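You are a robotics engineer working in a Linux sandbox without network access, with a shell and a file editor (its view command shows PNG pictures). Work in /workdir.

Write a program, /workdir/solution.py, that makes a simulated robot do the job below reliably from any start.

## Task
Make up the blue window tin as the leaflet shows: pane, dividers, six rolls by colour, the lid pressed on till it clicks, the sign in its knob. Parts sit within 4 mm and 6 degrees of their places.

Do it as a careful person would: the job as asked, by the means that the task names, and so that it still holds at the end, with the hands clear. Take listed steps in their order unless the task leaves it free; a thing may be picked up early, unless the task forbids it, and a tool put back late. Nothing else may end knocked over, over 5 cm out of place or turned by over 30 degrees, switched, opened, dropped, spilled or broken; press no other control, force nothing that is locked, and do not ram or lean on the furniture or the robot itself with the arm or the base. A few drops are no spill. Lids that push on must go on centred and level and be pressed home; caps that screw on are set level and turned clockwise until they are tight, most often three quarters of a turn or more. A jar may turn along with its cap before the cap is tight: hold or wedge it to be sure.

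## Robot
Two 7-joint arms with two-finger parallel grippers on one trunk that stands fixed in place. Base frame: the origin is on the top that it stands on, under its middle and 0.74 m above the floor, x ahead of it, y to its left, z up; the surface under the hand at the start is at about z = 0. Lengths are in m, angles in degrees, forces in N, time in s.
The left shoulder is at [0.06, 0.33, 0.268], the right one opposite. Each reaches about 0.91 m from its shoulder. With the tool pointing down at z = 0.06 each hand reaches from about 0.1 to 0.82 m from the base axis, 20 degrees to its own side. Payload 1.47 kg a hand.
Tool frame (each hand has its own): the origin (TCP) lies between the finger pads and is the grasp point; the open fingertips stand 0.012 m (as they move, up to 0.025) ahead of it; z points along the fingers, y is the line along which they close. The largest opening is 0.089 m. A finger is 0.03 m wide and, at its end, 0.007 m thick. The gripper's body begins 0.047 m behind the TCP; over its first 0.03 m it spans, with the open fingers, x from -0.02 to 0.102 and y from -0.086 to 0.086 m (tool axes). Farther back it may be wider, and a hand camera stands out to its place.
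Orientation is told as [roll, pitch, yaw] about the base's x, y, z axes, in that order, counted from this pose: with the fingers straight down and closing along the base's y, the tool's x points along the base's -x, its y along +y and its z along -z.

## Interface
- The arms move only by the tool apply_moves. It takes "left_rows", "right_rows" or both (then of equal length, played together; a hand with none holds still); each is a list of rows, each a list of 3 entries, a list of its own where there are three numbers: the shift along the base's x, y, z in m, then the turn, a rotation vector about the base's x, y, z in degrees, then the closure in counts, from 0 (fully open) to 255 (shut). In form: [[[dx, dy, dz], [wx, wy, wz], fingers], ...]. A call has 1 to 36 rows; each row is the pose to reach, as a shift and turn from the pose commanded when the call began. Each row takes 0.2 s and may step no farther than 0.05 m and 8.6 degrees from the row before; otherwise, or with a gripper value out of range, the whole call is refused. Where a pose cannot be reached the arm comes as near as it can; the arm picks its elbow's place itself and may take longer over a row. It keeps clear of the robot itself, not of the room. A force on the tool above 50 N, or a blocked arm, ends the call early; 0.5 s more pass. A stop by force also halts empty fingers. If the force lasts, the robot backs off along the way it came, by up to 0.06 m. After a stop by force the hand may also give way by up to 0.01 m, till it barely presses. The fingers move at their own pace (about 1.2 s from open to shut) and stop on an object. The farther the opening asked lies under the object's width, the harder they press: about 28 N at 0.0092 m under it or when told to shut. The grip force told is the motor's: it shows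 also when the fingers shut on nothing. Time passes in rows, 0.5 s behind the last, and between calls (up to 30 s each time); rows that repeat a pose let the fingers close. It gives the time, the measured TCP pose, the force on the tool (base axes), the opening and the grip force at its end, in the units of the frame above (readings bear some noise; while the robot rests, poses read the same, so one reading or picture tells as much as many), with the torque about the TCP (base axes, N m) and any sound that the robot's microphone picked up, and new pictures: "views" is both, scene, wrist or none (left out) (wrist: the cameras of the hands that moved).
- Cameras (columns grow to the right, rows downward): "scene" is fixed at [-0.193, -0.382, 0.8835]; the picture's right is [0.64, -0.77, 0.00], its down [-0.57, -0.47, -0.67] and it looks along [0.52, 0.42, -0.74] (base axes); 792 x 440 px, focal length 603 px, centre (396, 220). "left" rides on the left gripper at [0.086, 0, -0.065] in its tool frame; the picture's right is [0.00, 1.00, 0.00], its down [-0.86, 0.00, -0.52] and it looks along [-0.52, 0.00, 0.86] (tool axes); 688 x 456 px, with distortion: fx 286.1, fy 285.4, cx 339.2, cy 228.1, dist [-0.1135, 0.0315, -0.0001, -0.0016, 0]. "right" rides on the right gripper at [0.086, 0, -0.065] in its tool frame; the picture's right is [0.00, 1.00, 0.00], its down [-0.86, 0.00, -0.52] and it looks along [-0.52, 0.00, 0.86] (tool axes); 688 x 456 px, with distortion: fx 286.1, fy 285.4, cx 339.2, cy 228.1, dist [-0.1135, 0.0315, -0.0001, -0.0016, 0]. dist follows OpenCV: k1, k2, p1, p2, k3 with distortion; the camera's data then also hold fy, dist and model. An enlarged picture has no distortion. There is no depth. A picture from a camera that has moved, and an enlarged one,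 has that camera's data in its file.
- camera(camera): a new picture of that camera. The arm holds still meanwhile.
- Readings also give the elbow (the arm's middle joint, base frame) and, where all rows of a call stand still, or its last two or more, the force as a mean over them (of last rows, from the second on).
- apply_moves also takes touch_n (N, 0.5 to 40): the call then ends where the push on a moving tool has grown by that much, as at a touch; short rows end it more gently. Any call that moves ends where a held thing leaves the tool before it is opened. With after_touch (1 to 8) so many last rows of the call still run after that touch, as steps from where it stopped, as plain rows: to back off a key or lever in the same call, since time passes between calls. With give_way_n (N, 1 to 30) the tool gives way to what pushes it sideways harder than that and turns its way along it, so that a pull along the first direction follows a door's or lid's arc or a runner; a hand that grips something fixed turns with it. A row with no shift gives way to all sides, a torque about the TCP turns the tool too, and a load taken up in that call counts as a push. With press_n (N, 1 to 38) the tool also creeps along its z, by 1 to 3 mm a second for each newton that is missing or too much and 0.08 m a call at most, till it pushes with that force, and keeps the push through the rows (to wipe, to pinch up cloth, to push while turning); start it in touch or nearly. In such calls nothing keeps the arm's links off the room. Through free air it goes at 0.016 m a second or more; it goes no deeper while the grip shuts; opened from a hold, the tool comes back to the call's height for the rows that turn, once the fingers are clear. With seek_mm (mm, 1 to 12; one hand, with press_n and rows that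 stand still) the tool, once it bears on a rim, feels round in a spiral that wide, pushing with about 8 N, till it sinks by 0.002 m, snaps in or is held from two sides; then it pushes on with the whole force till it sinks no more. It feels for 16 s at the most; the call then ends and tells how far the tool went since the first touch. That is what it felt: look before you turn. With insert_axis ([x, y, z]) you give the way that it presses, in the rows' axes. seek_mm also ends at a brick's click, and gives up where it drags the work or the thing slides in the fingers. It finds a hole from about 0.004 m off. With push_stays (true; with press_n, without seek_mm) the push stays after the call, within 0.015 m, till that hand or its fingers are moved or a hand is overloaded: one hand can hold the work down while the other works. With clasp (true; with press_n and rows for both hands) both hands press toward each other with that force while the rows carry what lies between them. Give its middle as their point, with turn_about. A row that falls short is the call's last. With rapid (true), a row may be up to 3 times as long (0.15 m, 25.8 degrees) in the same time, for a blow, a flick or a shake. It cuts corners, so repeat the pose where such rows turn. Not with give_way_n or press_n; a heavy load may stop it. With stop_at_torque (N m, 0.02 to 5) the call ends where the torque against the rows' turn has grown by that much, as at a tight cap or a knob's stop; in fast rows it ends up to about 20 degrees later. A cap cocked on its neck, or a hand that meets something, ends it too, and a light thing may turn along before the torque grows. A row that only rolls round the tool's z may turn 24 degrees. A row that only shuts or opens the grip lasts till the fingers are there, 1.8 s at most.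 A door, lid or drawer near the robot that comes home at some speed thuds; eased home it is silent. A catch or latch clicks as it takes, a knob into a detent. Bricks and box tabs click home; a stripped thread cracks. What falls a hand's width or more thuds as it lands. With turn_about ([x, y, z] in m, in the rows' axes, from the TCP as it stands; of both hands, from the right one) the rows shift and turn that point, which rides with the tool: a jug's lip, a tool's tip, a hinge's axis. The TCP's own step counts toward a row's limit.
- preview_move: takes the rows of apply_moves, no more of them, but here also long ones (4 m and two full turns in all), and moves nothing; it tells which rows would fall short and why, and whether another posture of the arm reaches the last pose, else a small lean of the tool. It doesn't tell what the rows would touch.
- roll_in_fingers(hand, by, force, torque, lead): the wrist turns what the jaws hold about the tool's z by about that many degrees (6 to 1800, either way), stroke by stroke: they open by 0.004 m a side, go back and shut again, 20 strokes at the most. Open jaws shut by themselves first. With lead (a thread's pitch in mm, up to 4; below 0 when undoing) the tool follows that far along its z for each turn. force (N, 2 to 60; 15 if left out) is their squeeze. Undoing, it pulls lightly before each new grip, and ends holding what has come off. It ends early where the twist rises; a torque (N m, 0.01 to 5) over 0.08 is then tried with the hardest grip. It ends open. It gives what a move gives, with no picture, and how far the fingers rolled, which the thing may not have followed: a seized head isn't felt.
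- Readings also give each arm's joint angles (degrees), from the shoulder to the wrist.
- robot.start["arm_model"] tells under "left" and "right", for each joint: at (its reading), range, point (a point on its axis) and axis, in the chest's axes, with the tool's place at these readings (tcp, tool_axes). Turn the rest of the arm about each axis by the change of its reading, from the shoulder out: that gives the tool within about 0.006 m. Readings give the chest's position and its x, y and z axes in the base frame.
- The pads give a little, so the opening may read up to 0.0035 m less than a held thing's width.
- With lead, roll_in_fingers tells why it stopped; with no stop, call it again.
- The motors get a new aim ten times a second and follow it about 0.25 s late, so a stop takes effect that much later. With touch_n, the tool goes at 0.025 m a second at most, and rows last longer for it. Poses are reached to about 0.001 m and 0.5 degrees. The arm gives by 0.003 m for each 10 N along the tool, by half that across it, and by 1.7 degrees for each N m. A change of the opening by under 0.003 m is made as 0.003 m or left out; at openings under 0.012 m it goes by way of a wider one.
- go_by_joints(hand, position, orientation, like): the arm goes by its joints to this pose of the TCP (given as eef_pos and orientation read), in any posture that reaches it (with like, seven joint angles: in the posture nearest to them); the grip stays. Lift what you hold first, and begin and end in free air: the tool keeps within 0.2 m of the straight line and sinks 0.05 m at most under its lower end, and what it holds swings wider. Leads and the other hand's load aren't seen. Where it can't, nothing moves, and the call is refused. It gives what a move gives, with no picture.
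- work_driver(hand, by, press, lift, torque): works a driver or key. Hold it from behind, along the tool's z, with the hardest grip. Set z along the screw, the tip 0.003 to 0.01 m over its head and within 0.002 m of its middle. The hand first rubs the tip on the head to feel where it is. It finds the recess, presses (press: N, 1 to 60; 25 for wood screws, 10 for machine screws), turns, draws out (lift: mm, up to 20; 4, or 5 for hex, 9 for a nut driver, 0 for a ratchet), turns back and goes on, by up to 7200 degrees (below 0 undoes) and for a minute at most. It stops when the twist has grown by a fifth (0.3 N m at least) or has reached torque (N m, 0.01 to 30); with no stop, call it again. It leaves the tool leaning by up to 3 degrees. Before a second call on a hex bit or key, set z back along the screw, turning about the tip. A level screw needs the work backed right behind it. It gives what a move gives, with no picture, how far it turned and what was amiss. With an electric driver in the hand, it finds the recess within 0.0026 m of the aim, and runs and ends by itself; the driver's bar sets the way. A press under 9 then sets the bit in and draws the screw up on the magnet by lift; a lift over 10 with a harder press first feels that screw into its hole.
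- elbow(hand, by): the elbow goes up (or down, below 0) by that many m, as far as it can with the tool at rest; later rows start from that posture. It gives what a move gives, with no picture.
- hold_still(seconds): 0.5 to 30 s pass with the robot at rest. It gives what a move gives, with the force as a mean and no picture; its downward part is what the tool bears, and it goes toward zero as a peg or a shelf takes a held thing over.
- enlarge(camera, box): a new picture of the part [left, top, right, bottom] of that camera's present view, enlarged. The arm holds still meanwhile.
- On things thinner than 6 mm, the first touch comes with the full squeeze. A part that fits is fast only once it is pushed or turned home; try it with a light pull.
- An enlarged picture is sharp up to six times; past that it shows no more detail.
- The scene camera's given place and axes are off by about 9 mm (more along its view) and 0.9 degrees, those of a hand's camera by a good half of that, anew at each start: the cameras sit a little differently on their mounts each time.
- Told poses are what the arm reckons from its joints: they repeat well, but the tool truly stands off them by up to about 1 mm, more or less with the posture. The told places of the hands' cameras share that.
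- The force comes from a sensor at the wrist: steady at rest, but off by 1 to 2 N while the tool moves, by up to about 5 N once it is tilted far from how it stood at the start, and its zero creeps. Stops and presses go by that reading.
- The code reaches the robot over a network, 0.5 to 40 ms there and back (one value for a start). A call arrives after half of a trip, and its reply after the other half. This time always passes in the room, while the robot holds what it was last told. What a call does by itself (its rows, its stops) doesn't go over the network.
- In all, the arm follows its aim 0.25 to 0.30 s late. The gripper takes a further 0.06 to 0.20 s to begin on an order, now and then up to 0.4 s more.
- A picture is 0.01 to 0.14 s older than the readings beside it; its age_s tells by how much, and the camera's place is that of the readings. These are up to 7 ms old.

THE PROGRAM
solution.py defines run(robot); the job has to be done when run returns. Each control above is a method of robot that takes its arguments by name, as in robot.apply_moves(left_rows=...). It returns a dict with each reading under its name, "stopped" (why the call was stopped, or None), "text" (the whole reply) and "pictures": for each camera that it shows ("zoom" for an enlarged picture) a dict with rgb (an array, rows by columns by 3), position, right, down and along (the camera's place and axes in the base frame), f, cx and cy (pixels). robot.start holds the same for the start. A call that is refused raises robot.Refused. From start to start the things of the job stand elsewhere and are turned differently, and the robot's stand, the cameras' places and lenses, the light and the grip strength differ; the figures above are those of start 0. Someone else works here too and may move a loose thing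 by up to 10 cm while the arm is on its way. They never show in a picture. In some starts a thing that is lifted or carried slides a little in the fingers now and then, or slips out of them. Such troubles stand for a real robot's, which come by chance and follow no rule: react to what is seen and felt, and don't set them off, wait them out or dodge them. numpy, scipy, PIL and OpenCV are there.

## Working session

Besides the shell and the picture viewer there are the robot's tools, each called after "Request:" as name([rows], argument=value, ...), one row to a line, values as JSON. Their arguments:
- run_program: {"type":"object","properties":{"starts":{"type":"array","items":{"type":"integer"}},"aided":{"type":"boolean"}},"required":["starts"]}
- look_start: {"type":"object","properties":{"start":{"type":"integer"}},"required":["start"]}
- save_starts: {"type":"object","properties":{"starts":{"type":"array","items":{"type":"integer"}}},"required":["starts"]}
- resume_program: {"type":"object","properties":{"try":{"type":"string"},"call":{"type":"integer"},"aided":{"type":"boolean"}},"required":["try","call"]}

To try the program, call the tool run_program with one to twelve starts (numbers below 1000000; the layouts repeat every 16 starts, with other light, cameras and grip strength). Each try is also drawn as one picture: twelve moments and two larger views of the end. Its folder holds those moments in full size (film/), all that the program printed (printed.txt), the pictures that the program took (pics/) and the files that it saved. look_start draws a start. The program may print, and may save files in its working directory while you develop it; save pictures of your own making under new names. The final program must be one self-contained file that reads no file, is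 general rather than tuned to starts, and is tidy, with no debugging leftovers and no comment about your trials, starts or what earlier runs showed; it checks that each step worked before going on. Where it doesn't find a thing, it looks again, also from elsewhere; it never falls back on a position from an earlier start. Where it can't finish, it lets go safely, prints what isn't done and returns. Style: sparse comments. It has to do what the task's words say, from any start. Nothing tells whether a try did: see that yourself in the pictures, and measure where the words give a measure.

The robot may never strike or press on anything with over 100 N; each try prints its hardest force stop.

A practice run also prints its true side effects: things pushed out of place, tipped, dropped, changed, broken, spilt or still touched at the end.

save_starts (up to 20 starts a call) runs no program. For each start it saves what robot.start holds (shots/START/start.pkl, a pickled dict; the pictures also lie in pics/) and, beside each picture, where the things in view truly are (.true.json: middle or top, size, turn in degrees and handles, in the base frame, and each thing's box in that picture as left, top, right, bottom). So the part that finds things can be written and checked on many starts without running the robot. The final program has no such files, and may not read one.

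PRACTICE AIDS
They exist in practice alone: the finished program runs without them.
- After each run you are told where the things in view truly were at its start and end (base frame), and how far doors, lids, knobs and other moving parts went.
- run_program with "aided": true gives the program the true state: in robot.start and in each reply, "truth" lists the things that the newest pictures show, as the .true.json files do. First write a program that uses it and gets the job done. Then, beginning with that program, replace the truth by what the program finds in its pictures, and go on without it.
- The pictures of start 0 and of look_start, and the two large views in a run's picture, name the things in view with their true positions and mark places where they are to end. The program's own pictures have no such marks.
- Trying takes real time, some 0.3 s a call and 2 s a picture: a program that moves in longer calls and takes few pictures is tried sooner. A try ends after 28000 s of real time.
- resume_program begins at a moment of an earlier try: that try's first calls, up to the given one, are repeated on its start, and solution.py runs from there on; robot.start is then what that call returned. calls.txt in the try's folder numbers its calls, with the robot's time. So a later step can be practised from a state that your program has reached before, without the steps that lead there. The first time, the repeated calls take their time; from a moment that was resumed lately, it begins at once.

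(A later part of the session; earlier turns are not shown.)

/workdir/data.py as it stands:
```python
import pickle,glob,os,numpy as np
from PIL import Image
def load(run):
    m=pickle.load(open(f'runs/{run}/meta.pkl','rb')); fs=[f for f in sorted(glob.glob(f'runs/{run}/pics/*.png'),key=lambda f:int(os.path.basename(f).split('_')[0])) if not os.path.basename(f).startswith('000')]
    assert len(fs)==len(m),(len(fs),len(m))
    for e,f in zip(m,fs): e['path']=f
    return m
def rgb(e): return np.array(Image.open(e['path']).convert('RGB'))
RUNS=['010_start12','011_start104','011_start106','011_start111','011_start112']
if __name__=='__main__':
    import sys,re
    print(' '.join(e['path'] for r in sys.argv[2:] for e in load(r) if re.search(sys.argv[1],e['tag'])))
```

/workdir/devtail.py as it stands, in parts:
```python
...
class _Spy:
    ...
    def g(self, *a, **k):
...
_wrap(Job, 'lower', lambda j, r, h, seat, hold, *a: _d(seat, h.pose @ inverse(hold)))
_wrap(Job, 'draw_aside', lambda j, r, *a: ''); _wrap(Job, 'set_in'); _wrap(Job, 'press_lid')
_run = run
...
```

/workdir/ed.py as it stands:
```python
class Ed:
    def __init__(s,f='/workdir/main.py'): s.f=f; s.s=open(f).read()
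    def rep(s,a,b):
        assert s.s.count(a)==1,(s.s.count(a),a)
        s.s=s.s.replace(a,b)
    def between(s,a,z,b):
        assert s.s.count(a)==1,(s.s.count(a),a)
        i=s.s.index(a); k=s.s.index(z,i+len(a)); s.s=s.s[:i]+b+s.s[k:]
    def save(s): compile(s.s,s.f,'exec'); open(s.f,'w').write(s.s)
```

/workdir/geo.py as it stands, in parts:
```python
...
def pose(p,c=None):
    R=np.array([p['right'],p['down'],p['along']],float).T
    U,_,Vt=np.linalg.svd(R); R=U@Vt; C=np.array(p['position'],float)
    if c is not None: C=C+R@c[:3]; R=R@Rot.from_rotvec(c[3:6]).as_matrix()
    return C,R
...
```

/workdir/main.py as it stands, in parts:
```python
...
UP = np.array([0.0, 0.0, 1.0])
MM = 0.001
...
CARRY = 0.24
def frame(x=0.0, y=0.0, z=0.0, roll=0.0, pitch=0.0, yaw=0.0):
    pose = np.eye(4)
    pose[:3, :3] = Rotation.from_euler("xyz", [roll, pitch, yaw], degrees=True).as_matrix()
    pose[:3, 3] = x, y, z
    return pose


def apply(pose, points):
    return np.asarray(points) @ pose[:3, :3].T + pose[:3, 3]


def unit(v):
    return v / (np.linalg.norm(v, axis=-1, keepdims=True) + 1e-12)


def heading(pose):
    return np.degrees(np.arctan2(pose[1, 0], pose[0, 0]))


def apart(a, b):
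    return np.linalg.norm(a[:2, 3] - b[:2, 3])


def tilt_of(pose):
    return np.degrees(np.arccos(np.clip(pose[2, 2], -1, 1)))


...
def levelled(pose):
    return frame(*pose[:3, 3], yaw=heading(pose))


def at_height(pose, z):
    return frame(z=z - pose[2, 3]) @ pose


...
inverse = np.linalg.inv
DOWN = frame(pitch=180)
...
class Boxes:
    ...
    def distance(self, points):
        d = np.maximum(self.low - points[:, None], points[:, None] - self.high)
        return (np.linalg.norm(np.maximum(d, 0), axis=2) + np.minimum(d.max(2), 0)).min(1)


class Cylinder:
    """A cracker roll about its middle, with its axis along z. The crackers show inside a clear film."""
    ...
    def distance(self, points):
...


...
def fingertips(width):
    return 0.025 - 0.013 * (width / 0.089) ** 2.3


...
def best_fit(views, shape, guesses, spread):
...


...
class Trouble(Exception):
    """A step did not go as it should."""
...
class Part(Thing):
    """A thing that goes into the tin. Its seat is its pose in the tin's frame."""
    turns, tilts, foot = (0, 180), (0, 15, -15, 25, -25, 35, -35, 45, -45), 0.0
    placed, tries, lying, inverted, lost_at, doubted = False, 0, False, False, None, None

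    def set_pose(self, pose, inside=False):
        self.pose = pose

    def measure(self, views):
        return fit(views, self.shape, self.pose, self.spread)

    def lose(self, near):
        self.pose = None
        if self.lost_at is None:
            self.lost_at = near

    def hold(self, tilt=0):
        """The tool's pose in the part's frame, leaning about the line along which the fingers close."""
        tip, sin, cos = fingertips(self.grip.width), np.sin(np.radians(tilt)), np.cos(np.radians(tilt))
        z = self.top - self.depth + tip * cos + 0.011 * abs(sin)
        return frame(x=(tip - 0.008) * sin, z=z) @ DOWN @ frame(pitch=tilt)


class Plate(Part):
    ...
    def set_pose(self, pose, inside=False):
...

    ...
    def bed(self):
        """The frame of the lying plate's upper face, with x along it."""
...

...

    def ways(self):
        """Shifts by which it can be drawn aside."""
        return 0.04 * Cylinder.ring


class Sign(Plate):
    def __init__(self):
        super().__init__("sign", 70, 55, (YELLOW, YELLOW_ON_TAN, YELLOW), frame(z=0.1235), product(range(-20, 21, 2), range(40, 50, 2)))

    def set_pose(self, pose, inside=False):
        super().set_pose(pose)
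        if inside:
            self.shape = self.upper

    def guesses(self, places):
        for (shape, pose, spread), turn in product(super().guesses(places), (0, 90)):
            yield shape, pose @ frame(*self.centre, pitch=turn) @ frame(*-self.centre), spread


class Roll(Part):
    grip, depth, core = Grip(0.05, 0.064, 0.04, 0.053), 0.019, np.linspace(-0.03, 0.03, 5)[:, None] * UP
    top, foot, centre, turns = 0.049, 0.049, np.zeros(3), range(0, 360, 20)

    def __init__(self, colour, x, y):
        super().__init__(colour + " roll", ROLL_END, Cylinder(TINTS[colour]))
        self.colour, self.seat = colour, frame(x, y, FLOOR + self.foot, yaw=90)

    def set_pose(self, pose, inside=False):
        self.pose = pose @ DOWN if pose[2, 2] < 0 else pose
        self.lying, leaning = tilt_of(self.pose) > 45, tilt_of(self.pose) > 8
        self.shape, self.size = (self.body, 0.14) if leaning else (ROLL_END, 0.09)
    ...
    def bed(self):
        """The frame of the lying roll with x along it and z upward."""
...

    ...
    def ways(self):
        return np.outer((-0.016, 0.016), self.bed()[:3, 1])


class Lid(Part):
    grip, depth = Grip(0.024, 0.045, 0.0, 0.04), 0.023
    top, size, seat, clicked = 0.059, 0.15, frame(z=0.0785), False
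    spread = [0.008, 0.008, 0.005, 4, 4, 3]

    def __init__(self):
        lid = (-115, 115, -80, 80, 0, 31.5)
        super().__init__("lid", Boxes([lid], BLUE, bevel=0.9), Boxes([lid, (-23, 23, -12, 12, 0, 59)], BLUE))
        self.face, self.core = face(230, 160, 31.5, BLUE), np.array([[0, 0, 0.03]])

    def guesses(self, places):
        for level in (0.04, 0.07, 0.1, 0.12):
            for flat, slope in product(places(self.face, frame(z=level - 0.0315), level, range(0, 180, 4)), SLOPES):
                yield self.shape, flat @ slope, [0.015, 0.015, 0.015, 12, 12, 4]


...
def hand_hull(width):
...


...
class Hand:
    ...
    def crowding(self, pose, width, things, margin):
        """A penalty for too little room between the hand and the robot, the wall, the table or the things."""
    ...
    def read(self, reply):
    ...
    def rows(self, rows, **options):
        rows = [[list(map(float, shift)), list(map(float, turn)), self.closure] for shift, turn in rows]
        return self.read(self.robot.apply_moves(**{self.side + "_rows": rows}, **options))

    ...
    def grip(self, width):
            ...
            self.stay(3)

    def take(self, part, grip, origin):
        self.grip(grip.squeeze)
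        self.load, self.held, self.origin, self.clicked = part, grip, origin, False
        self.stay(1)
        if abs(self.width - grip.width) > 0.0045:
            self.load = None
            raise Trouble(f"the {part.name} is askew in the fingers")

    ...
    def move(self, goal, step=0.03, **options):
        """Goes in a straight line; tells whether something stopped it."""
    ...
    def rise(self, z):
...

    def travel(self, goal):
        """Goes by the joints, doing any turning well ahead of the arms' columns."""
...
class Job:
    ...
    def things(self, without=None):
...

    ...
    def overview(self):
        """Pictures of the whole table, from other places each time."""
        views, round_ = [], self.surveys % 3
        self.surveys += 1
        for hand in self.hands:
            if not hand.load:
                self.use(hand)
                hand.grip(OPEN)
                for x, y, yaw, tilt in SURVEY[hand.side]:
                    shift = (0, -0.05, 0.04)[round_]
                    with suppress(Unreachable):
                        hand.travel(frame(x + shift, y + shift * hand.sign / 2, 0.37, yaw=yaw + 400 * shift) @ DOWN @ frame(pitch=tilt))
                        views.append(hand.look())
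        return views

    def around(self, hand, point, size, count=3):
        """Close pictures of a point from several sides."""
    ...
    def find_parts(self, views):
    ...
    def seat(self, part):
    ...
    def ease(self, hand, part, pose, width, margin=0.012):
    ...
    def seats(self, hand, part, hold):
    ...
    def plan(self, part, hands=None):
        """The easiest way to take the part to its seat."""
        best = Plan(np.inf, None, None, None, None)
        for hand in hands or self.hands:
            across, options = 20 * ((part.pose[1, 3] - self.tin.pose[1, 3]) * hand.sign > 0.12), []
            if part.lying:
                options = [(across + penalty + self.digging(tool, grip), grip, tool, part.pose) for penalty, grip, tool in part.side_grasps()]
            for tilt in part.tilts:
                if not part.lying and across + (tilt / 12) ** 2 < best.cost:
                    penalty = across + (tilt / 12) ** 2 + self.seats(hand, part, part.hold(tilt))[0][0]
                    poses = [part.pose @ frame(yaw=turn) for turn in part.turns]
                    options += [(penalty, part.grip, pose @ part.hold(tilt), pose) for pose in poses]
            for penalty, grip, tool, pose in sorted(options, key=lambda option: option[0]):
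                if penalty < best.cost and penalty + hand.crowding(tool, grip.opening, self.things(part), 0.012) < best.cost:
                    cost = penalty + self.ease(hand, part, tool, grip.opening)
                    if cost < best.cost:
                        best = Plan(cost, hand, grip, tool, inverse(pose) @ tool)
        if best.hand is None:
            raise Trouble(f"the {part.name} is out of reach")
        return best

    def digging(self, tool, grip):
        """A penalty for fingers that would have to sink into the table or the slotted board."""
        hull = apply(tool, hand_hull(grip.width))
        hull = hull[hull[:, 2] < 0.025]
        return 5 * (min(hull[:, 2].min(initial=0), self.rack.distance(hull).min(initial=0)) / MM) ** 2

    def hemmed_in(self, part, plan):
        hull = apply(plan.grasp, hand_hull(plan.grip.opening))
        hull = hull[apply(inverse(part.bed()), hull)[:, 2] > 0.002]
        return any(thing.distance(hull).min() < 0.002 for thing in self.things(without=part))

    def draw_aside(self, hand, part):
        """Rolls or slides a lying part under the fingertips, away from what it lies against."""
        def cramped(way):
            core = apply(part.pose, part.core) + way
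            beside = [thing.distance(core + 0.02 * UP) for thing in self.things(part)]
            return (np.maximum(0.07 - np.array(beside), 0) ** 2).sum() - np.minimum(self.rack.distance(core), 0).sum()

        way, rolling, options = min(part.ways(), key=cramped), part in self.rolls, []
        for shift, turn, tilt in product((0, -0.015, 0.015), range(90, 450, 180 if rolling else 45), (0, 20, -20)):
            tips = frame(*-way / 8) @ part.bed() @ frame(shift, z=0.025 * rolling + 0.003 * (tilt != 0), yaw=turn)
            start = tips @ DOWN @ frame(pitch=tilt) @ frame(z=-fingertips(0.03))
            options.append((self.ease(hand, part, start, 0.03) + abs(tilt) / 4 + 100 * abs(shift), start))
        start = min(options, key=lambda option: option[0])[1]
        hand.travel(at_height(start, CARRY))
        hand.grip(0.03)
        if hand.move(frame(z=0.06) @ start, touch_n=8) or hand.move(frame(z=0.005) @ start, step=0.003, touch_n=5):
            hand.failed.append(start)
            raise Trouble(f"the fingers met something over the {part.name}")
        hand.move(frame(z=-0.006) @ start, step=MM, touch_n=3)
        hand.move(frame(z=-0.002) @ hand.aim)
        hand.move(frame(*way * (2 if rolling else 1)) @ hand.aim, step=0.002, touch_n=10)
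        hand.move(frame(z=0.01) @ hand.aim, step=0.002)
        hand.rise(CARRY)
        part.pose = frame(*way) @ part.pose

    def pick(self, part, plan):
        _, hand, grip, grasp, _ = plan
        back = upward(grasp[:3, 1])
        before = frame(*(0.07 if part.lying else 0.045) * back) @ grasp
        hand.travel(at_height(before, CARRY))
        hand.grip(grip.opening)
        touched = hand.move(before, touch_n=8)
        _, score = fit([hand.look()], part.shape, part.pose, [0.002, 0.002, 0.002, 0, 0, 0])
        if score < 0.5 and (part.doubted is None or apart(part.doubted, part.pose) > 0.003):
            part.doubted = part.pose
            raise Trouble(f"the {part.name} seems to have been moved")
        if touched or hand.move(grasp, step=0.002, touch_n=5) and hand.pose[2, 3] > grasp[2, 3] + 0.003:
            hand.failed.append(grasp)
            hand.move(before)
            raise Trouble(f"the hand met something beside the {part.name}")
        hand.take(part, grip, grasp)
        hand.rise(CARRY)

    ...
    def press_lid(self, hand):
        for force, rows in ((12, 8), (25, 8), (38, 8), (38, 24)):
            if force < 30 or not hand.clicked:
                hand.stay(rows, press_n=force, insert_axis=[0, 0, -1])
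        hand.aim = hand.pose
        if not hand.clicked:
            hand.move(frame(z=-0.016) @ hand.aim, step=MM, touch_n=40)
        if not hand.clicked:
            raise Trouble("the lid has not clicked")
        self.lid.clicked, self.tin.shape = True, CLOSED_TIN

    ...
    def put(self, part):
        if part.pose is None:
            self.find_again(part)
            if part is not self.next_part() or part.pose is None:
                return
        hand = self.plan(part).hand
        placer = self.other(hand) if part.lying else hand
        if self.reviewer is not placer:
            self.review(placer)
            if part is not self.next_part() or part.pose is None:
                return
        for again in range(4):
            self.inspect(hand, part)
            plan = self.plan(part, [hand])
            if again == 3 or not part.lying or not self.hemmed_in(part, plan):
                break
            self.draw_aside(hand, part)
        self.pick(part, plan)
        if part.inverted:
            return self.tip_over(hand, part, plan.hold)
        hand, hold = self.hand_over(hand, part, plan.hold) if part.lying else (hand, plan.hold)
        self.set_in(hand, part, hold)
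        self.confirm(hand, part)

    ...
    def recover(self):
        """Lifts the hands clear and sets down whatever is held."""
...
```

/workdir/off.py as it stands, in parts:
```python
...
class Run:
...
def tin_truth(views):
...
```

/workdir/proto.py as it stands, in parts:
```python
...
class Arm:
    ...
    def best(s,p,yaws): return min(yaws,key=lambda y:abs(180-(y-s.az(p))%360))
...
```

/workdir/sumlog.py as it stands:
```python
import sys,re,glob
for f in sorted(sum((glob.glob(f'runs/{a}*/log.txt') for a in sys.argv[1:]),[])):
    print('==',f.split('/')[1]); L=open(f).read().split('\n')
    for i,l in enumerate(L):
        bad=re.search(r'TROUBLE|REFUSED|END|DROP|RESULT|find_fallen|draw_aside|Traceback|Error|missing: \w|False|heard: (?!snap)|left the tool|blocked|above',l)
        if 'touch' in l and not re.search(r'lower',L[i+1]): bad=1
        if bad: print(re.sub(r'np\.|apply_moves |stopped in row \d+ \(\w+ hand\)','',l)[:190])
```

View /workdir/v/a.png

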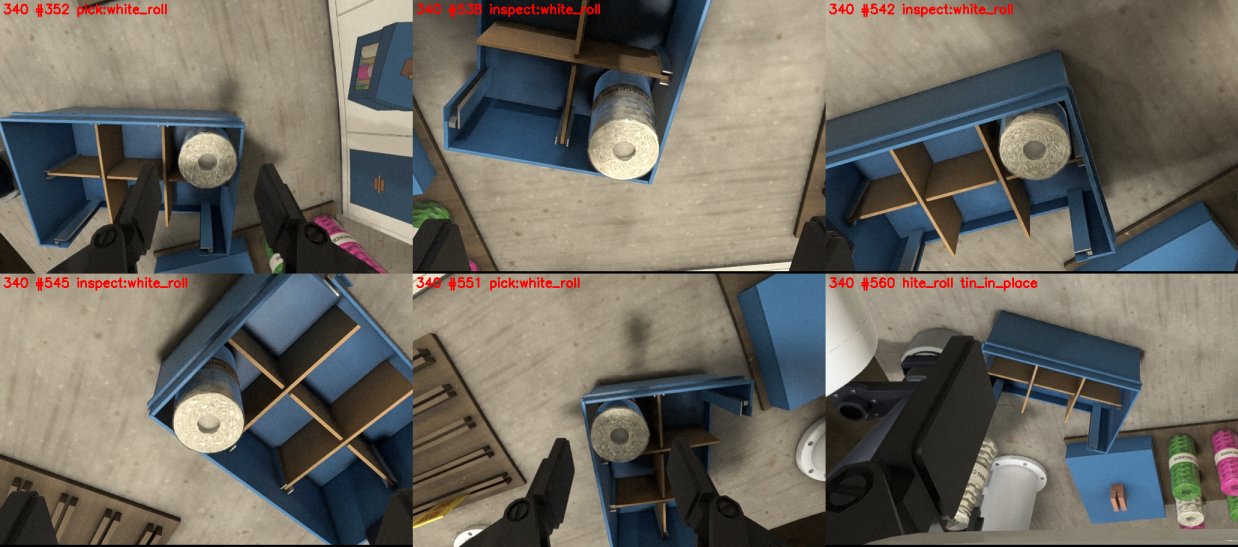

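```bash
cd /workdir && python3 - <<'E'
from ed import Ed
e=Ed()
e.rep("""        if abs(self.width - grip.width) > 0.0045:
            self.load = None
            raise Trouble(f"the {part.name} is askew in the fingers")""","""        if not -0.0045 < self.width - grip.width < 0.0015:
            self.load = None
            raise Trouble(f"the {part.name} is askew or not alone in the fingers")""")
e.rep("""    turns, tilts, foot = (0, 180), (0, 15, -15, 25, -25, 35, -35, 45, -45), 0.0
    placed, tries, lying, inverted, lost_at, doubted = False, 0, False, False, None, None
""","""    turns, tilts, raises, foot = (0, 180), (0, 15, -15, 25, -25, 35, -35, 45, -45), (0,), 0.0
    placed, tries, lying, inverted, lost_at, doubted, trail = False, 0, False, False, None, None, ()
""")
e.rep("""    top, foot, centre, turns = 0.049, 0.049, np.zeros(3), range(0, 360, 20)
""","""    top, foot, centre, turns, raises = 0.049, 0.049, np.zeros(3), range(0, 360, 20), (0, 0.009)
""")
e.between("            for tilt in part.tilts:","            for penalty, grip, tool, pose in sorted",
"""            for higher, tilt in product(part.raises, part.tilts):
                penalty, hold = across + (tilt / 12) ** 2 + higher / MM, frame(z=higher) @ part.hold(tilt)
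                if not part.lying and penalty < best.cost:
                    penalty += self.seats(hand, part, hold)[0][0]
                    poses = [part.pose @ frame(yaw=turn) for turn in part.turns]
                    options += [(penalty + self.trapping(part, pose @ hold), part.grip, pose @ hold, pose) for pose in poses]
""")
e.rep("    def digging(self, tool, grip):",'''    def trapping(self, part, tool):
        """A penalty for anything else that the fingers would shut on."""
        widths = np.linspace(part.grip.width, part.grip.opening, 5)
        tips = apply(tool, [(x, side * width / 2, fingertips(width)) for x, side, width in product((-0.015, 0, 0.015), (-1, 1), widths)])
        return 60 * any(thing.distance(tips).min() < 0 for thing in self.things(without=part))

    def digging(self, tool, grip):''')
e.between("    def hemmed_in(self, part, plan):","        hand.travel(at_height(start, CARRY))",'''    def hemmed_in(self, part, plan):
        hull = apply(plan.grasp, hand_hull(plan.grip.opening))
        hull = hull[apply(inverse(part.bed()), hull)[:, 2] > 0.002]
        gap = min(thing.distance(hull).min() for thing in self.things(without=part) + [self.rack])
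        return gap < 0.002 or self.digging(plan.grasp, plan.grip) > 45

    def cramped(self, part, way):
        """How little is gained by drawing the part that way: to other things, across rails, or to where it was drawn before."""
        core = apply(part.pose, part.core)
        goal = core.mean(0) + way
        beside = np.array([thing.distance(core + way + 0.02 * UP) for thing in self.things(without=part)])
        rails = np.array([self.rack.distance(core + share * way) for share in (0.25, 0.5, 0.75, 1)])
        inward = max(0.15 - apart(frame(*goal), self.rack.pose), 0)
        known = sum(np.linalg.norm(goal - place) < 0.6 * np.linalg.norm(way) for place in part.trail)
        return (np.maximum(0.07 - beside, 0) ** 2).sum() + np.maximum(-0.002 - rails, 0).sum() + 0.3 * inward + 0.03 * known

    def draw_aside(self, hand, part):
        """Rolls or slides a lying part under the fingertips, away from what it lies against."""
        way, stroke = min(part.ways(), key=lambda option: self.cramped(part, option[0]))
        middle, round_, options = apply(part.pose, part.centre), part in self.rolls, []
        part.trail += middle, middle + way
        for shift, turn, tilt in product((0, -0.015, 0.015), range(90, 450, 180 if round_ else 45), (0, 20, -20)):
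            tips = frame(*-way / 8) @ part.bed() @ frame(shift, z=0.025 * round_ + 0.003 * (tilt != 0), yaw=turn)
            start = tips @ DOWN @ frame(pitch=tilt) @ frame(z=-fingertips(0.03))
            cost = max(self.ease(hand, part, pose, 0.03) for pose in (start, frame(*stroke) @ start))
            options.append((cost + hand.crowding(start, 0.03, [self.rack], 0.012) + abs(tilt) / 4 + 100 * abs(shift), start))
        start = min(options, key=lambda option: option[0])[1]
''')
e.rep("""        hand.move(frame(*way * (2 if rolling else 1)) @ hand.aim, step=0.002, touch_n=10)
        hand.move(frame(z=0.01) @ hand.aim, step=0.002)
        hand.rise(CARRY)
        part.pose = frame(*way) @ part.pose
""","""        with suppress(Unreachable):
            hand.move(frame(*stroke) @ hand.aim, step=0.002, touch_n=10)
        hand.move(frame(z=0.01) @ hand.aim, step=0.002)
        views = self.around(hand, middle + way, part.size + 0.02)
        part.pose, _ = best_fit(views, part.shape, [frame(*share * way) @ part.pose for share in np.arange(0, 2.1, 0.25)], part.spread)
""")
e.rep('''        """Shifts by which it can be drawn aside."""
        return 0.04 * Cylinder.ring
''','''        """Shifts by which it can be drawn aside, each with the fingers' stroke."""
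        return [(way, way) for way in apply(frame(yaw=heading(self.pose)), 0.04 * Cylinder.ring)]
''')
e.rep("""        return np.outer((-0.016, 0.016), self.bed()[:3, 1])
""","""        along, across = 0.016 * levelled(self.bed())[:3, :2].T
        return [(side * way, 2 * side * stroke) for way, stroke in ((across, across), (2 * along, along)) for side in (-1, 1)]
""")
e.rep("""        if touched or hand.move(grasp, step=0.002, touch_n=5) and hand.pose[2, 3] > grasp[2, 3] + 0.003:""",
"""        slack = 0.007 if part in self.rolls and part.lying else 0.003
        if touched or hand.move(grasp, step=0.002, touch_n=5) and hand.pose[2, 3] > grasp[2, 3] + slack:""")
e.save()
E
cat > t39.py <<'E'
from off import *
import main
class Rob: start=pickle.load(open('shots/0/start.pkl','rb'))
def job(run,lo,hi,placed):
    R=Run(run); R.m=[e for e in R.m if lo<=e['n']<=hi]; V=R.views('overview'); j=Job(Rob); j.tin.pose=tin_truth(V)
    for k in placed: p=j.parts[k]; p.set_pose(j.seat(p),True); p.placed=True
    j.find_parts(V); return j
def show(j,p,n=4):
    for k in range(n):
        t=time.time(); g=j.plan(p); h=p.lying and j.hemmed_in(p,g)
        print(p.name,g.hand.side,'cost %.0f dig %.0f'%(g.cost,j.digging(g.grasp,g.grip)),'tcp',g.grasp[:3,3]*1000,'tilt %.0f'%tilt_of(g.grasp@DOWN),'hemmed',h,'%.1fs'%(time.time()-t))
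        if not h: break
        way,_=min(p.ways(),key=lambda o:j.cramped(p,o[0])); m=apply(p.pose,p.centre); p.trail+=m,m+way; print('  draw',way*1000); p.pose=frame(*way)@p.pose
j=job('025_start341',285,312,[1,2]); p=j.shorts[1]; p.set_pose(frame(.359,.3948,.0111,67.5,0,93.3)); show(j,p)
j=job('025_start349',228,255,[1,2,3]); p=[r for r in j.rolls if r.lying][0]; p.set_pose(frame(.2379,.0439,.0249,-176.4,88.4,176)); show(j,p)
j=job('025_start340',279,306,[1,2,3]); p=[r for r in j.rolls if r.pose is None][0]; p.set_pose(frame(.3006,-.0103,.0528)); show(j,p)
for d in ((3,0),(0,3),(0,-4),(3,3),(-3,3),(6,6)):
    p.set_pose(j.seat(p)@frame(*np.array(d)*MM)); show(j,p)
E
python3 t39.py
```

```text
short divider left cost 76 dig 65 tcp [372.91 443.68  34.63] tilt 32 hemmed True 0.4s
  draw [-2.3  39.93  0.  ]
short divider left cost 76 dig 65 tcp [370.61 483.62  34.63] tilt 32 hemmed True 0.8s
  draw [-2.3  39.93  0.  ]
short divider left cost 7 dig 0 tcp [369.53 533.95  39.56] tilt 27 hemmed False 3.8s
white roll right cost 13 dig 0 tcp [237.9   42.22  32.72] tilt 12 hemmed True 0.0s
  draw [-31.72   4.23   0.  ]
white roll right cost 1 dig 0 tcp [206.18  46.46  32.72] tilt 12 hemmed False 0.0s
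white roll right cost 12 dig 0 tcp [300.6  -10.3  113.35] tilt 0 hemmed False 0.4s
white roll right cost 3 dig 0 tcp [135.15 -49.82 104.55] tilt 0 hemmed False 0.3s
white roll right cost 5 dig 0 tcp [135.09 -52.26 106.66] tilt 15 hemmed False 0.3s
white roll right cost 2 dig 0 tcp [138.44 -53.59 104.55] tilt 0 hemmed False 0.3s
white roll right cost 4 dig 0 tcp [135.72 -49.32 106.66] tilt 15 hemmed False 0.3s
white roll right cost 5 dig 0 tcp [133.73 -52.91 106.66] tilt 15 hemmed False 0.3s
white roll right cost 4 dig 0 tcp [133.41 -45.76 106.66] tilt 15 hemmed False 0.3s
```

```bash
cd /workdir && cat > resbuild.py <<'E'
# resbuild.py "placed idx" "todo idx" "x,y lost"
import sys,pickle,numpy as np
s=pickle.load(open('shots/0/start.pkl','rb'))
pics={k:{a:float(s['pictures'][k][a]) for a in ('f','cx','cy')} for k in ('left','right')}
tail=f'''
_init0 = _Spy.__init__
def _init1(s, robot):
    _init0(s, robot)
    s.start.update({{k: v for k, v in robot.hold_still(seconds=0.5).items() if k not in ('truth', 'pictures')}})
    s.start.setdefault('arm_model', {s['arm_model']!r}); s.last = s.start
    s.start['pictures'] = {{k: dict(v, rgb=np.zeros((456, 688, 3))) for k, v in {pics!r}.items()}}
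_Spy.__init__ = _init1
_begin, _work = Job.begin, Job.work
def _b(j):
    j.recover()
    for h in j.hands: h.closure = 1.0
    fp = j.find_parts
    def first(views):
        for k in {sys.argv[1]}: p = j.parts[k]; p.set_pose(j.seat(p), True); p.placed = True
        del j.find_parts; fp(views)
    j.find_parts = first
    _begin(j)
    todo = [j.parts[k] for k in {sys.argv[2]}]; lost = frame({sys.argv[3]})
    todo.sort(key=lambda p: -1 if p.pose is None else apart(p.pose, lost)); todo = todo[:1]; todo[0].lost_at = lost
    Job.next_part = lambda j: next((p for p in todo if not p.placed and p.tries < 5), None)
Job.begin = _b
'''
open('solution.py','w').write(open('main.py').read()+open('devtail.py').read()+tail)
E
python3 resbuild.py "[1,2]" "[3]" ".38,.33" && python3 -c "import solution"; grep -n "check:short\|review" runs/025_start341/log.txt | cut -c1-80
```

```text
5:   116 review #73 left 0.9 [234.9 71.5 0.0][0.0 0.0 101.7] vs truth [0.3 0.6 -
12:   206 review:long_divider #117 left 0.91 [234.2 72.0 0.0][0.0 0.0 101.4] vs 
18:   311 review #178 left 0.91 [234.3 71.8 0.0][0.0 0.0 101.4] vs truth [0.6 0.
25:   414 review #237 left 0.91 [234.2 71.9 0.0][0.0 0.0 101.4] vs truth [0.6 0.
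31:   501 check:short_divider #284 True [0.99, 0.99] [0.0 -0.0 0.2][-0.0 -0.1 -0
32:   501 review:short_divider #284 left 0.9 [233.9 72.0 0.0][0.0 0.0 101.3] vs 
35:   600 review #339 right 0.84 [234.3 71.7 0.0][0.0 0.0 101.6] vs truth [0.5 0
40:   660 review #376 right 0.87 [234.2 71.8 0.0][0.0 0.0 101.6] vs truth [0.5 0
45:   722 review #413 right 0.85 [234.2 72.1 0.0][0.0 0.0 101.6] vs truth [0.8 0
53:   872 review #498 right 0.89 [234.1 71.7 0.0][0.0 0.0 101.6] vs truth [0.5 0
58:   934 review #535 right 0.84 [234.2 71.8 0.0][0.0 0.0 101.6] vs truth [0.6 0
```

Request:
resume_program(try="025_start341", call=284, aided=true)

```text
start 341: the program ran to its end; ended at 1549 s after 589 calls; force stops 5, the hardest at 101 N; side effects: none; picture: runs/026_start341/film.png
truly, at the start (base frame, m): blue window tin middle [0.234, 0.071, 0.045], turned 102.0 degrees; window pane middle [0.451, 0.394, 0.05], turned -86.0 degrees; long divider middle [0.401, 0.391, 0.036], turned -86.0 degrees; short divider middle [0.303, 0.354, 0.036], turned -86.0 degrees; short divider middle [0.349, 0.418, 0.036], turned -86.0 degrees; yellow sign middle [0.251, 0.381, 0.036], turned -86.0 degrees; white cracker roll middle [0.45, -0.246, 0.057], turned -79.0 degrees; white cracker roll middle [0.554, -0.322, 0.057], turned 82.0 degrees; pink cracker roll middle [0.452, -0.331, 0.057], turned -39.0 degrees; pink cracker roll middle [0.498, -0.03, 0.049], turned -10.0 degrees; green cracker roll middle [0.448, -0.161, 0.057], turned -119.0 degrees; green cracker roll middle [0.532, -0.244, 0.057], turned -79.0 degrees; blue tin lid middle [0.318, -0.249, 0.038], turned -89.0 degrees; cracker tin leaflet middle [0.632, 0.119, 0.133], turned -87.0 degrees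; slotted board middle [0.351, 0.388, 0.011], turned -86.0 degrees; roll board middle [0.398, -0.247, 0.004], turned -89.0 degrees
truly, at the end (base frame, m): blue window tin middle [0.233, 0.071, 0.045], turned 102.0 degrees; window pane middle [0.523, 0.432, 0.05], turned -95.0 degrees; long divider middle [0.231, 0.071, 0.032], turned 101.0 degrees; short divider middle [0.238, 0.036, 0.032], turned -168.0 degrees; short divider middle [0.46, 0.478, 0.021], turned -95.0 degrees; yellow sign middle [0.323, 0.45, 0.036], turned -95.0 degrees; white cracker roll middle [0.45, -0.246, 0.057], turned -79.0 degrees; white cracker roll middle [0.554, -0.322, 0.057], turned 82.0 degrees; pink cracker roll middle [0.452, -0.331, 0.057], turned -39.0 degrees; pink cracker roll middle [0.498, -0.03, 0.049], turned -10.0 degrees; green cracker roll middle [0.448, -0.161, 0.057], turned -119.0 degrees; green cracker roll middle [0.532, -0.244, 0.057], turned -79.0 degrees; blue tin lid middle [0.318, -0.249, 0.038], turned -89.0 degrees; slotted board middle [0.421, 0.441, 0.011], turned -95.0 degrees; roll board middle [0.398, -0.247, 0.004], turned -89.0 degrees
Trying again: the hand met something beside the short divider.
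Trying again: the hand met something beside the short divider.
Trying again: the hand met something beside the short divider.
Trying again: the hand met something beside the short divider.
Not done: pane, short divider, white roll, white roll, pink roll, pink roll, green roll, green roll, lid, sign
```

```bash
cd /workdir; ls runs/026_start341; awk '{ if ($0 ~ /stops so far/ && $0 !~ /\|/) next; print }' runs/026_start341/log.txt | sed 's/apply_moves //; s/stopped in row [0-9]* (left hand)//; s/(the readings are from after the stop)//' | grep -v -E "review|recover" | cut -c1-200 | head -70
```

```text
calls.txt
film
film.png
log.txt
meta.pkl
mount.pkl
pics
printed.txt
solution.py
   564 calibrate #46 ('left', [0.92, 0.74], '[9.4 -0.6 4.4]', '[0.1 0.1 0.2]', '[233.9 71.9 0.0][0.0 0.0 101.2]', 'vs truth [0.7 0.4 -0.0] tilt 0')
   592 calibrate #64 ('right', [0.93, 0.71], '[1.8 -5.4 10.3]', '[-0.3 -0.0 -0.2]', '[234.0 72.0 0.0][0.0 0.0 101.8]', 'vs truth [0.8 0.3 0.0] tilt 0')
   592 find_parts #64  missing: short divider
   633 find_parts #90 short divider None  missing: short divider
   657 find_fallen:short_divider #102 [0.84, 0.84, 0.84, 0.84, 0.7, 0.69] [361.4 396.0 8.3][64.0 -1.5 93.3] vs truth [2.0 -1.2 1.3] tilt 66
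   705 inspect:short_divider #129 left [0.7, 0.69, 0.75, 0.78, 0.85, 0.86, 0.72, 0.7, 0.85] [359.1 393.7 10.8][67.4 -0.2 93.1] vs truth [0.0 0.5 0.1] tilt 66
   723   #134 left [375.0 389.3 45.6] F [-0.4, 0.1, 0.4] w 0.03 : touch
   746 draw_aside:short_divider #148 
   761 inspect:short_divider #158 left [0.74, 0.67, 0.73, 0.8, 0.89, 0.89, 0.75, 0.72, 0.84] [360.9 400.8 10.8][67.3 -0.0 93.3] vs truth [1.3 0.6 0.0] tilt 65
   778   #163 left [376.8 407.0 45.7] F [-0.7, 0.1, 1.0] w 0.0295 : touch
   802 draw_aside:short_divider #177 
   817 inspect:short_divider #187 left [0.67, 0.7, 0.76, 0.78, 0.86, 0.85, 0.74, 0.73, 0.84] [364.7 391.0 10.8][67.2 -0.1 93.0] vs truth [-0.6 0.8 -0.2] tilt 65
   834   #192 left [378.6 387.3 44.8] F [-0.5, 0.4, 0.3] w 0.0304 : touch
   837   #194 left [380.8 392.3 43.9] F [-0.8, -0.7, 1.5] w 0.0295 : touch
   854 draw_aside:short_divider #206 
   870 inspect:short_divider #216 left [0.77, 0.72, 0.77, 0.8, 0.9, 0.88, 0.77, 0.73, 0.89] [366.5 426.8 10.9][67.4 0.1 93.2] vs truth [1.3 0.8 -0.3] tilt 65
   890   #222 left [397.9 380.5 43.9] F [-0.5, 0.1, 1.5] w 0.0653 : touch
   891 TROUBLE #223 pick:short_divider the hand met something beside the short divider [0.84]
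   933 inspect:short_divider #253 left [0.74, 0.69, 0.77, 0.81, 0.88, 0.85, 0.76, 0.73, 0.87] [366.5 425.2 10.9][67.4 -0.1 93.1] vs truth [-0.4 0.9 -0.4] tilt 66
   952   #258 left [384.4 421.9 48.6] F [-7.0, -1.1, 13.2] w 0.0304 : touch
   953   #259 left [387.3 422.7 47.9] F [-4.0, -1.1, 13.9] w 0.03 stops so far: 1, the hardest at 64 N | : the force on the tool passed its limit at 64 N 
   955   #260 left [384.1 430.6 48.4] F [-2.6, 2.3, 5.5] w 0.03 stops so far: 1, the hardest at 64 N | : touch
   971 draw_aside:short_divider #272 
   986 inspect:short_divider #282 left [0.74, 0.73, 0.78, 0.8, 0.87, 0.85, 0.78, 0.75, 0.86] [368.5 427.3 10.8][67.4 0.1 93.1] vs truth [0.7 0.8 -0.3] tilt 66
  1004   #287 left [383.1 423.4 48.6] F [-5.4, -1.6, 10.8] w 0.03 stops so far: 1, the hardest at 64 N | : touch
  1006   #289 left [389.1 425.2 47.5] F [-10.3, -2.4, 29.9] w 0.03 stops so far: 2, the hardest at 64 N | : the force on the tool passed its limit at 61 N 
  1007   #290 left [389.5 426.4 47.9] F [0.3, 1.7, 2.2] w 0.0293 stops so far: 2, the hardest at 64 N | : touch
  1023 draw_aside:short_divider #302 
  1038 inspect:short_divider #312 left [0.74, 0.7, 0.79, 0.81, 0.88, 0.89, 0.76, 0.75, 0.85] [373.7 430.6 10.9][67.5 0.0 92.7] vs truth [0.9 0.7 -0.1] tilt 66
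  1057   #317 left [393.0 411.3 48.5] F [-6.6, -0.7, 14.4] w 0.0304 stops so far: 2, the hardest at 64 N | : touch
  1058   #318 left [395.9 412.2 48.3] F [0.5, 0.6, 4.4] w 0.0304 stops so far: 3, the hardest at 65 N | : the force on the tool passed its limit at 65 N 
  1079 draw_aside:short_divider #331 
  1094 inspect:short_divider #341 left [0.74, 0.67, 0.71, 0.73, 0.87, 0.87, 0.77, 0.72, 0.86] [367.3 432.3 10.7][67.4 -0.1 93.6] vs truth [-0.1 0.4 0.3] tilt 66
  1111   #347 left [399.1 381.5 43.9] F [0.0, 0.2, 0.9] w 0.0648 stops so far: 3, the hardest at 65 N | : touch
  1112 TROUBLE #348 pick:short_divider the hand met something beside the short divider [0.72]
  1155 inspect:short_divider #378 left [0.73, 0.68, 0.75, 0.83, 0.86, 0.86, 0.73, 0.73, 0.84] [367.3 432.8 10.8][67.4 0.0 93.6] vs truth [0.4 0.5 0.3] tilt 66
  1174   #383 left [381.5 437.8 48.5] F [-6.4, -1.1, 14.2] w 0.0307 stops so far: 3, the hardest at 65 N | : touch
  1175   #384 left [386.7 439.7 47.5] F [-0.4, 3.3, 13.5] w 0.03 stops so far: 4, the hardest at 101 N | : the force on the tool passed its limit at 101 N 
  1181   #386 left [402.0 404.0 50.2] F [-0.3, 0.4, -0.1] w 0.0304 stops so far: 4, the hardest at 101 N | : touch
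  1197 draw_aside:short_divider #398 
  1212 inspect:short_divider #408 left [0.74, 0.7, 0.76, 0.78, 0.87, 0.84, 0.77, 0.74, 0.85] [370.8 433.2 10.7][67.4 0.0 94.3] vs truth [0.2 0.6 -0.1] tilt 65
  1229   #413 left [398.6 433.9 54.7] F [-0.2, 0.1, 0.5] w 0.0295 stops so far: 4, the hardest at 101 N | : touch
  1252 draw_aside:short_divider #427 
  1267 inspect:short_divider #437 left [0.72, 0.72, 0.75, 0.81, 0.86, 0.86, 0.75, 0.71, 0.86] [370.9 433.2 10.8][67.4 0.0 94.3] vs truth [0.2 0.7 -0.1] tilt 66
  1286   #442 left [385.9 430.2 48.6] F [-7.7, -2.0, 17.1] w 0.0307 stops so far: 4, the hardest at 101 N | : touch
  1287   #443 left [390.7 432.2 48.0] F [-4.8, 1.1, 20.9] w 0.0304 stops so far: 5, the hardest at 101 N | : the force on the tool passed its limit at 86 N 
  1290   #444 left [390.8 440.3 48.4] F [0.1, 0.7, 0.8] w 0.0304 stops so far: 5, the hardest at 101 N | : touch
  1306 draw_aside:short_divider #456 
  1321 inspect:short_divider #466 left [0.73, 0.69, 0.75, 0.79, 0.87, 0.85, 0.77, 0.69, 0.86] [376.5 436.4 10.9][67.4 -0.1 93.8] vs truth [0.1 0.5 0.5] tilt 66
  1340   #472 left [392.7 495.4 52.7] F [0.6, 0.6, 0.6] w 0.0648 stops so far: 5, the hardest at 101 N | : touch
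  1341 TROUBLE #473 pick:short_divider the hand met something beside the short divider [0.89]
  1383 inspect:short_divider #503 left [0.76, 0.72, 0.76, 0.79, 0.86, 0.86, 0.76, 0.66, 0.86] [376.4 437.8 11.4][67.3 0.2 93.9] vs truth [1.7 1.4 -0.2] tilt 65
  1401   #508 left [380.1 436.0 43.6] F [0.4, 0.2, 0.9] w 0.03 stops so far: 5, the hardest at 101 N | : touch
  1426 draw_aside:short_divider #522 
  1441 inspect:short_divider #532 left [0.82, 0.71, 0.77, 0.82, 0.89, 0.85, 0.78, 0.75, 0.84] [410.4 455.6 11.0][66.1 -0.1 88.2] vs truth [-0.2 0.4 0.1] tilt 64
  1462   #537 left [422.2 451.4 44.3] F [-0.2, 0.1, 0.4] w 0.0304 stops so far: 5, the hardest at 101 N | : touch
  1484 draw_aside:short_divider #551 
  1498 inspect:short_divider #560 left [0.68, 0.78, 0.81, 0.81, 0.91, 0.84, 0.78, 0.76, 0.81] [433.6 479.8 10.5][66.7 -0.1 84.2] vs truth [-0.8 0.4 0.5] tilt 66
  1517   #566 left [450.5 531.3 55.3] F [0.5, 0.7, 1.2] w 0.0648 stops so far: 5, the hardest at 101 N | : touch
  1518 TROUBLE #567 pick:short_divider the hand met something beside the short divider [0.84]
  1549 END mem 432 [('pane', 0), ('long divider', 0), ('short divider', 0), ('short divider', 5), ('white roll', 0), ('white roll', 0), ('pink roll', 0), ('pink roll', 0), ('green roll', 0), ('green r
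```

```bash
cd /workdir; for f in runs/0{17,20,22,24}_*/log.txt; do awk '/ lower /{l=$3} /heard: snap/{s=$2} END{if(s) printf "%s->%s ", l, s}' <(sed '/heard: snap/q' $f); done; echo; grep -h "heard: snap" runs/0{22,24}_*/log.txt | cut -c1-110 | head -20; python3 - <<'E'
from ed import Ed
e=Ed()
e.between("    def ways(self):\n        \"\"\"Shifts","\n\nclass Sign",'''    def nudges(self):
        """Ways to move it where it lies: its shift, the fingertips' place, and whether they roll it."""
        for turn, aside in product(range(0, 360, 90), (0, -0.012, 0.012, -0.022, 0.022)):
            edge = self.bed() @ frame(yaw=turn) @ frame(-(self.top if turn % 180 else self.length) / 2, aside, -0.004)
            way = 0.04 * levelled(edge)[:3, 0]
            yield way, edge[:3, 3] - way / 2, False
''')
e.between("    def ways(self):\n        along","\n\nclass Lid",'''    def nudges(self):
        for side in (-1, 1):
            along, across, _ = side * levelled(self.bed())[:3, :3].T
            yield 0.016 * across, self.pose[:3, 3] - 0.002 * across + 0.025 * UP, True
            yield 0.04 * along, self.pose[:3, 3] - 0.07 * along - 0.005 * UP, False
''')
e.rep('''"""How little is gained by drawing the part that way: to other things, across rails, or to where it was drawn before."""''',
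'''"""A penalty for moving the part toward other things, across rails or to where it was moved before."""''')
e.rep("known = sum(np.linalg","known = any(np.linalg")
e.rep("return (np.maximum(0.07 - beside, 0) ** 2).sum() + np.maximum(-0.002 - rails, 0).sum() + 0.3 * inward + 0.03 * known",
"return 1000 * (np.maximum(0.07 - beside, 0) ** 2).sum() + 3000 * np.maximum(-0.002 - rails, 0).sum() + 300 * inward + 30 * known")
e.between("    def draw_aside(self, hand, part):","    def pick(self",'''    def nudge(self, hand, part):
        """Pushes or rolls a lying part with the fingertips, away from what it lies against."""
        options = []
        for way, point, rolling in part.nudges():
            penalty, width = self.cramped(part, way), 0.03 * rolling
            for turn, tilt in product(range(90, 450, 180 if rolling else 90), (0, 20, -20)):
                tips = frame(*point + 0.0035 * (tilt != 0) * UP, yaw=heading(part.bed()) + turn)
                start = tips @ DOWN @ frame(pitch=tilt) @ frame(z=-fingertips(width))
                cost = max(self.ease(hand, part, pose, width) + hand.crowding(pose, width, [self.rack], 0.008)
                           for pose in (start, frame(*way) @ start))
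                askew = np.linalg.norm(np.cross(point - apply(part.pose, part.centre), unit(way))) * (not rolling)
                options.append((penalty + cost + abs(tilt) / 4 + 100 * askew, way, start, width))
        _, way, start, width = min(options, key=lambda option: option[0])
        middle = apply(part.pose, part.centre)
        part.trail += middle, middle + way
        hand.travel(at_height(start, CARRY))
        hand.grip(width)
        if hand.move(frame(z=0.06) @ start, touch_n=8) or hand.move(frame(z=0.006) @ start, step=0.002, touch_n=5):
            hand.failed.append(start)
            raise Trouble(f"the fingers met something over the {part.name}")
        if width:
            hand.move(frame(z=-0.006) @ start, step=MM, touch_n=3)
            hand.rows([(max(k, 0) * way / 8, (0, 0, 0)) for k in range(-2, 17)], press_n=4, insert_axis=[0, 0, -1])
            hand.aim = hand.pose
        else:
            if hand.move(start, step=MM / 2, touch_n=3):
                hand.move(frame(z=MM / 2) @ hand.aim)
            hand.move(frame(*1.25 * way) @ hand.aim, step=0.0015, touch_n=4)
        hand.move(frame(z=0.01) @ hand.aim, step=0.002)
        views = self.around(hand, middle + way, part.size + 0.02)
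        part.pose, _ = best_fit(views, part.shape, [frame(*share * way) @ part.pose for share in np.arange(0, 2.1, 0.25)], part.spread)

''')
e.rep("self.draw_aside(hand, part)","self.nudge(hand, part)")
e.rep("hand.move(frame(z=-0.016) @ hand.aim, step=MM, touch_n=40)","hand.move(frame(z=-0.014) @ hand.aim, step=0.4 * MM, touch_n=40)")
e.save()
E
sed -i "s/'draw_aside'/'nudge'/" devtail.py; sed -i 's/draw_aside/nudge/' sumlog.py
python3 - <<'E'
import re
s=open('/workdir/t39.py').read()
a=s.index("        way,_=min"); b=s.index("\nj=job")
s=s[:a]+'''        h=g.hand
        def stop(goal): print('  start above',goal[:2,3]*1000,'yaw %.0f tilt %.0f'%(heading(goal@DOWN),tilt_of(goal@DOWN))); raise Trouble
        h.travel=stop
        try: j.nudge(h,p)
        except Trouble: pass
        way=p.trail[-1]-p.trail[-2]; print('  way',way*1000); p.pose=frame(*way)@p.pose'''+s[b:s.index("j=job('025_start340'")]
open('/workdir/t39.py','w').write(s)
E
python3 t39.py
```

```text
#628->#631 #574->#577 #633->#635 #650->#652 #536->#539 #588->#591 #673->#676 #641->#643 #785->#787 #669->#671 #617->#620 #631->#633 #560->#562 #775->#777 #764->#767 #675->#678 #578->#580 #541->#543 #915->#917 #572->#575 #638->#640 #590->#592 #612->#614 #829->#831 
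  1188   #671 apply_moves right [219.8 18.1 137.8] F [-3.4, -6.2, 22.6] w 0.0241 heard: snap
  1215   #620 apply_moves right [282.7 166.8 134.2] F [-7.3, -15.7, 34.8] w 0.024 heard: snap
  1183   #633 apply_moves right [242.5 -131.7 137.2] F [-6.1, -6.9, 22.9] w 0.024 heard: snap
  1070   #562 apply_moves right [220.0 -148.1 143.6] F [-8.2, -7.1, 22.9] w 0.024 heard: snap
  1478   #777 apply_moves right [265.5 187.7 133.9] F [-2.6, -9.3, 22.9] w 0.024 head pan, tilt: [11.9, 63.2] 
  1380   #767 apply_moves right [226.6 81.5 134.3] F [-4.0, -11.1, 35.6] w 0.024 heard: snap
  1302   #678 apply_moves right [277.3 16.8 137.1] F [-7.7, -11.3, 35.9] w 0.024 heard: snap
  1163   #580 apply_moves right [334.9 187.7 138.3] F [-4.4, -10.6, 23.2] w 0.024 heard: snap
  1058   #543 apply_moves right [249.3 147.6 133.7] F [-3.9, -10.0, 22.6] w 0.024 heard: snap
  1729   #917 apply_moves right [270.6 62.7 140.5] F [-3.9, -7.9, 20.4] w 0.024 heard: snap
  1096   #575 apply_moves right [315.9 153.9 134.5] F [-5.8, -12.3, 36.0] w 0.024 heard: snap
  1200   #640 apply_moves right [264.2 15.0 138.3] F [-5.5, -7.7, 21.5] w 0.024 heard: snap
  1116   #592 apply_moves right [219.8 94.4 140.2] F [-3.0, -9.4, 23.4] w 0.0241 head pan, tilt: [8.9, 62.8] |
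  1201   #614 apply_moves right [281.9 166.6 138.2] F [-5.0, -10.4, 22.7] w 0.0239 heard: snap
  1546   #831 apply_moves right [237.9 -130.2 135.0] F [-4.3, -5.7, 21.1] w 0.0239 heard: snap
short divider left cost 76 dig 65 tcp [372.91 443.68  34.63] tilt 32 hemmed True 0.5s
  start above [379.78 307.85] yaw 93 tilt 0
  way [-2.3  39.93  0.  ]
short divider left cost 76 dig 65 tcp [370.61 483.62  34.63] tilt 32 hemmed True 0.8s
  start above [377.48 347.79] yaw -87 tilt 0
  way [-2.3  39.93  0.  ]
short divider left cost 7 dig 0 tcp [369.53 533.95  39.56] tilt 27 hemmed False 4.7s
white roll right cost 13 dig 0 tcp [237.9   42.22  32.72] tilt 12 hemmed True 0.0s
  start above [307.28  34.64] yaw -98 tilt 0
  way [-39.65   5.29   0.  ]
white roll right cost 1 dig 0 tcp [198.47  49.16  32.9 ] tilt 2 hemmed False 0.0s
```

```bash
cd /workdir && sed -i 's/p.tries < 5/p.tries < 2/' resbuild.py && python3 resbuild.py "[1,2]" "[3]" ".38,.33" && python3 -c "import solution"
```

```text
(no output)
```

Request:
resume_program(try="025_start341", call=284, aided=true)

```text
start 341: the program ran to its end; ended at 943 s after 242 calls; force stops 0; side effects: none; picture: runs/027_start341/film.png
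truly, at the start (base frame, m): blue window tin middle [0.234, 0.071, 0.045], turned 102.0 degrees; window pane middle [0.451, 0.394, 0.05], turned -86.0 degrees; long divider middle [0.401, 0.391, 0.036], turned -86.0 degrees; short divider middle [0.303, 0.354, 0.036], turned -86.0 degrees; short divider middle [0.349, 0.418, 0.036], turned -86.0 degrees; yellow sign middle [0.251, 0.381, 0.036], turned -86.0 degrees; white cracker roll middle [0.45, -0.246, 0.057], turned -79.0 degrees; white cracker roll middle [0.554, -0.322, 0.057], turned 82.0 degrees; pink cracker roll middle [0.452, -0.331, 0.057], turned -39.0 degrees; pink cracker roll middle [0.498, -0.03, 0.049], turned -10.0 degrees; green cracker roll middle [0.448, -0.161, 0.057], turned -119.0 degrees; green cracker roll middle [0.532, -0.244, 0.057], turned -79.0 degrees; blue tin lid middle [0.318, -0.249, 0.038], turned -89.0 degrees; cracker tin leaflet middle [0.632, 0.119, 0.133], turned -87.0 degrees; slotted board middle [0.351, 0.388, 0.011], turned -86.0 degrees; roll board middle [0.398, -0.247, 0.004], turned -89.0 degrees
truly, at the end (base frame, m): blue window tin middle [0.232, 0.071, 0.045], turned 102.0 degrees; window pane middle [0.45, 0.394, 0.05], turned -86.0 degrees; long divider middle [0.23, 0.071, 0.032], turned 102.0 degrees; short divider middle [0.237, 0.036, 0.032], turned -168.0 degrees; short divider middle [0.223, 0.106, 0.032], turned -168.0 degrees; yellow sign middle [0.25, 0.381, 0.036], turned -86.0 degrees; white cracker roll middle [0.45, -0.246, 0.057], turned -79.0 degrees; white cracker roll middle [0.554, -0.322, 0.057], turned 82.0 degrees; pink cracker roll middle [0.452, -0.331, 0.057], turned -39.0 degrees; pink cracker roll middle [0.498, -0.03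, 0.049], turned -10.0 degrees; green cracker roll middle [0.448, -0.161, 0.057], turned -119.0 degrees; green cracker roll middle [0.532, -0.244, 0.057], turned -79.0 degrees; blue tin lid middle [0.318, -0.249, 0.038], turned -89.0 degrees; slotted board middle [0.35, 0.388, 0.011], turned -86.0 degrees; roll board middle [0.398, -0.247, 0.004], turned -89.0 degrees
Not done: pane, white roll, white roll, pink roll, pink roll, green roll, green roll, lid, sign
```

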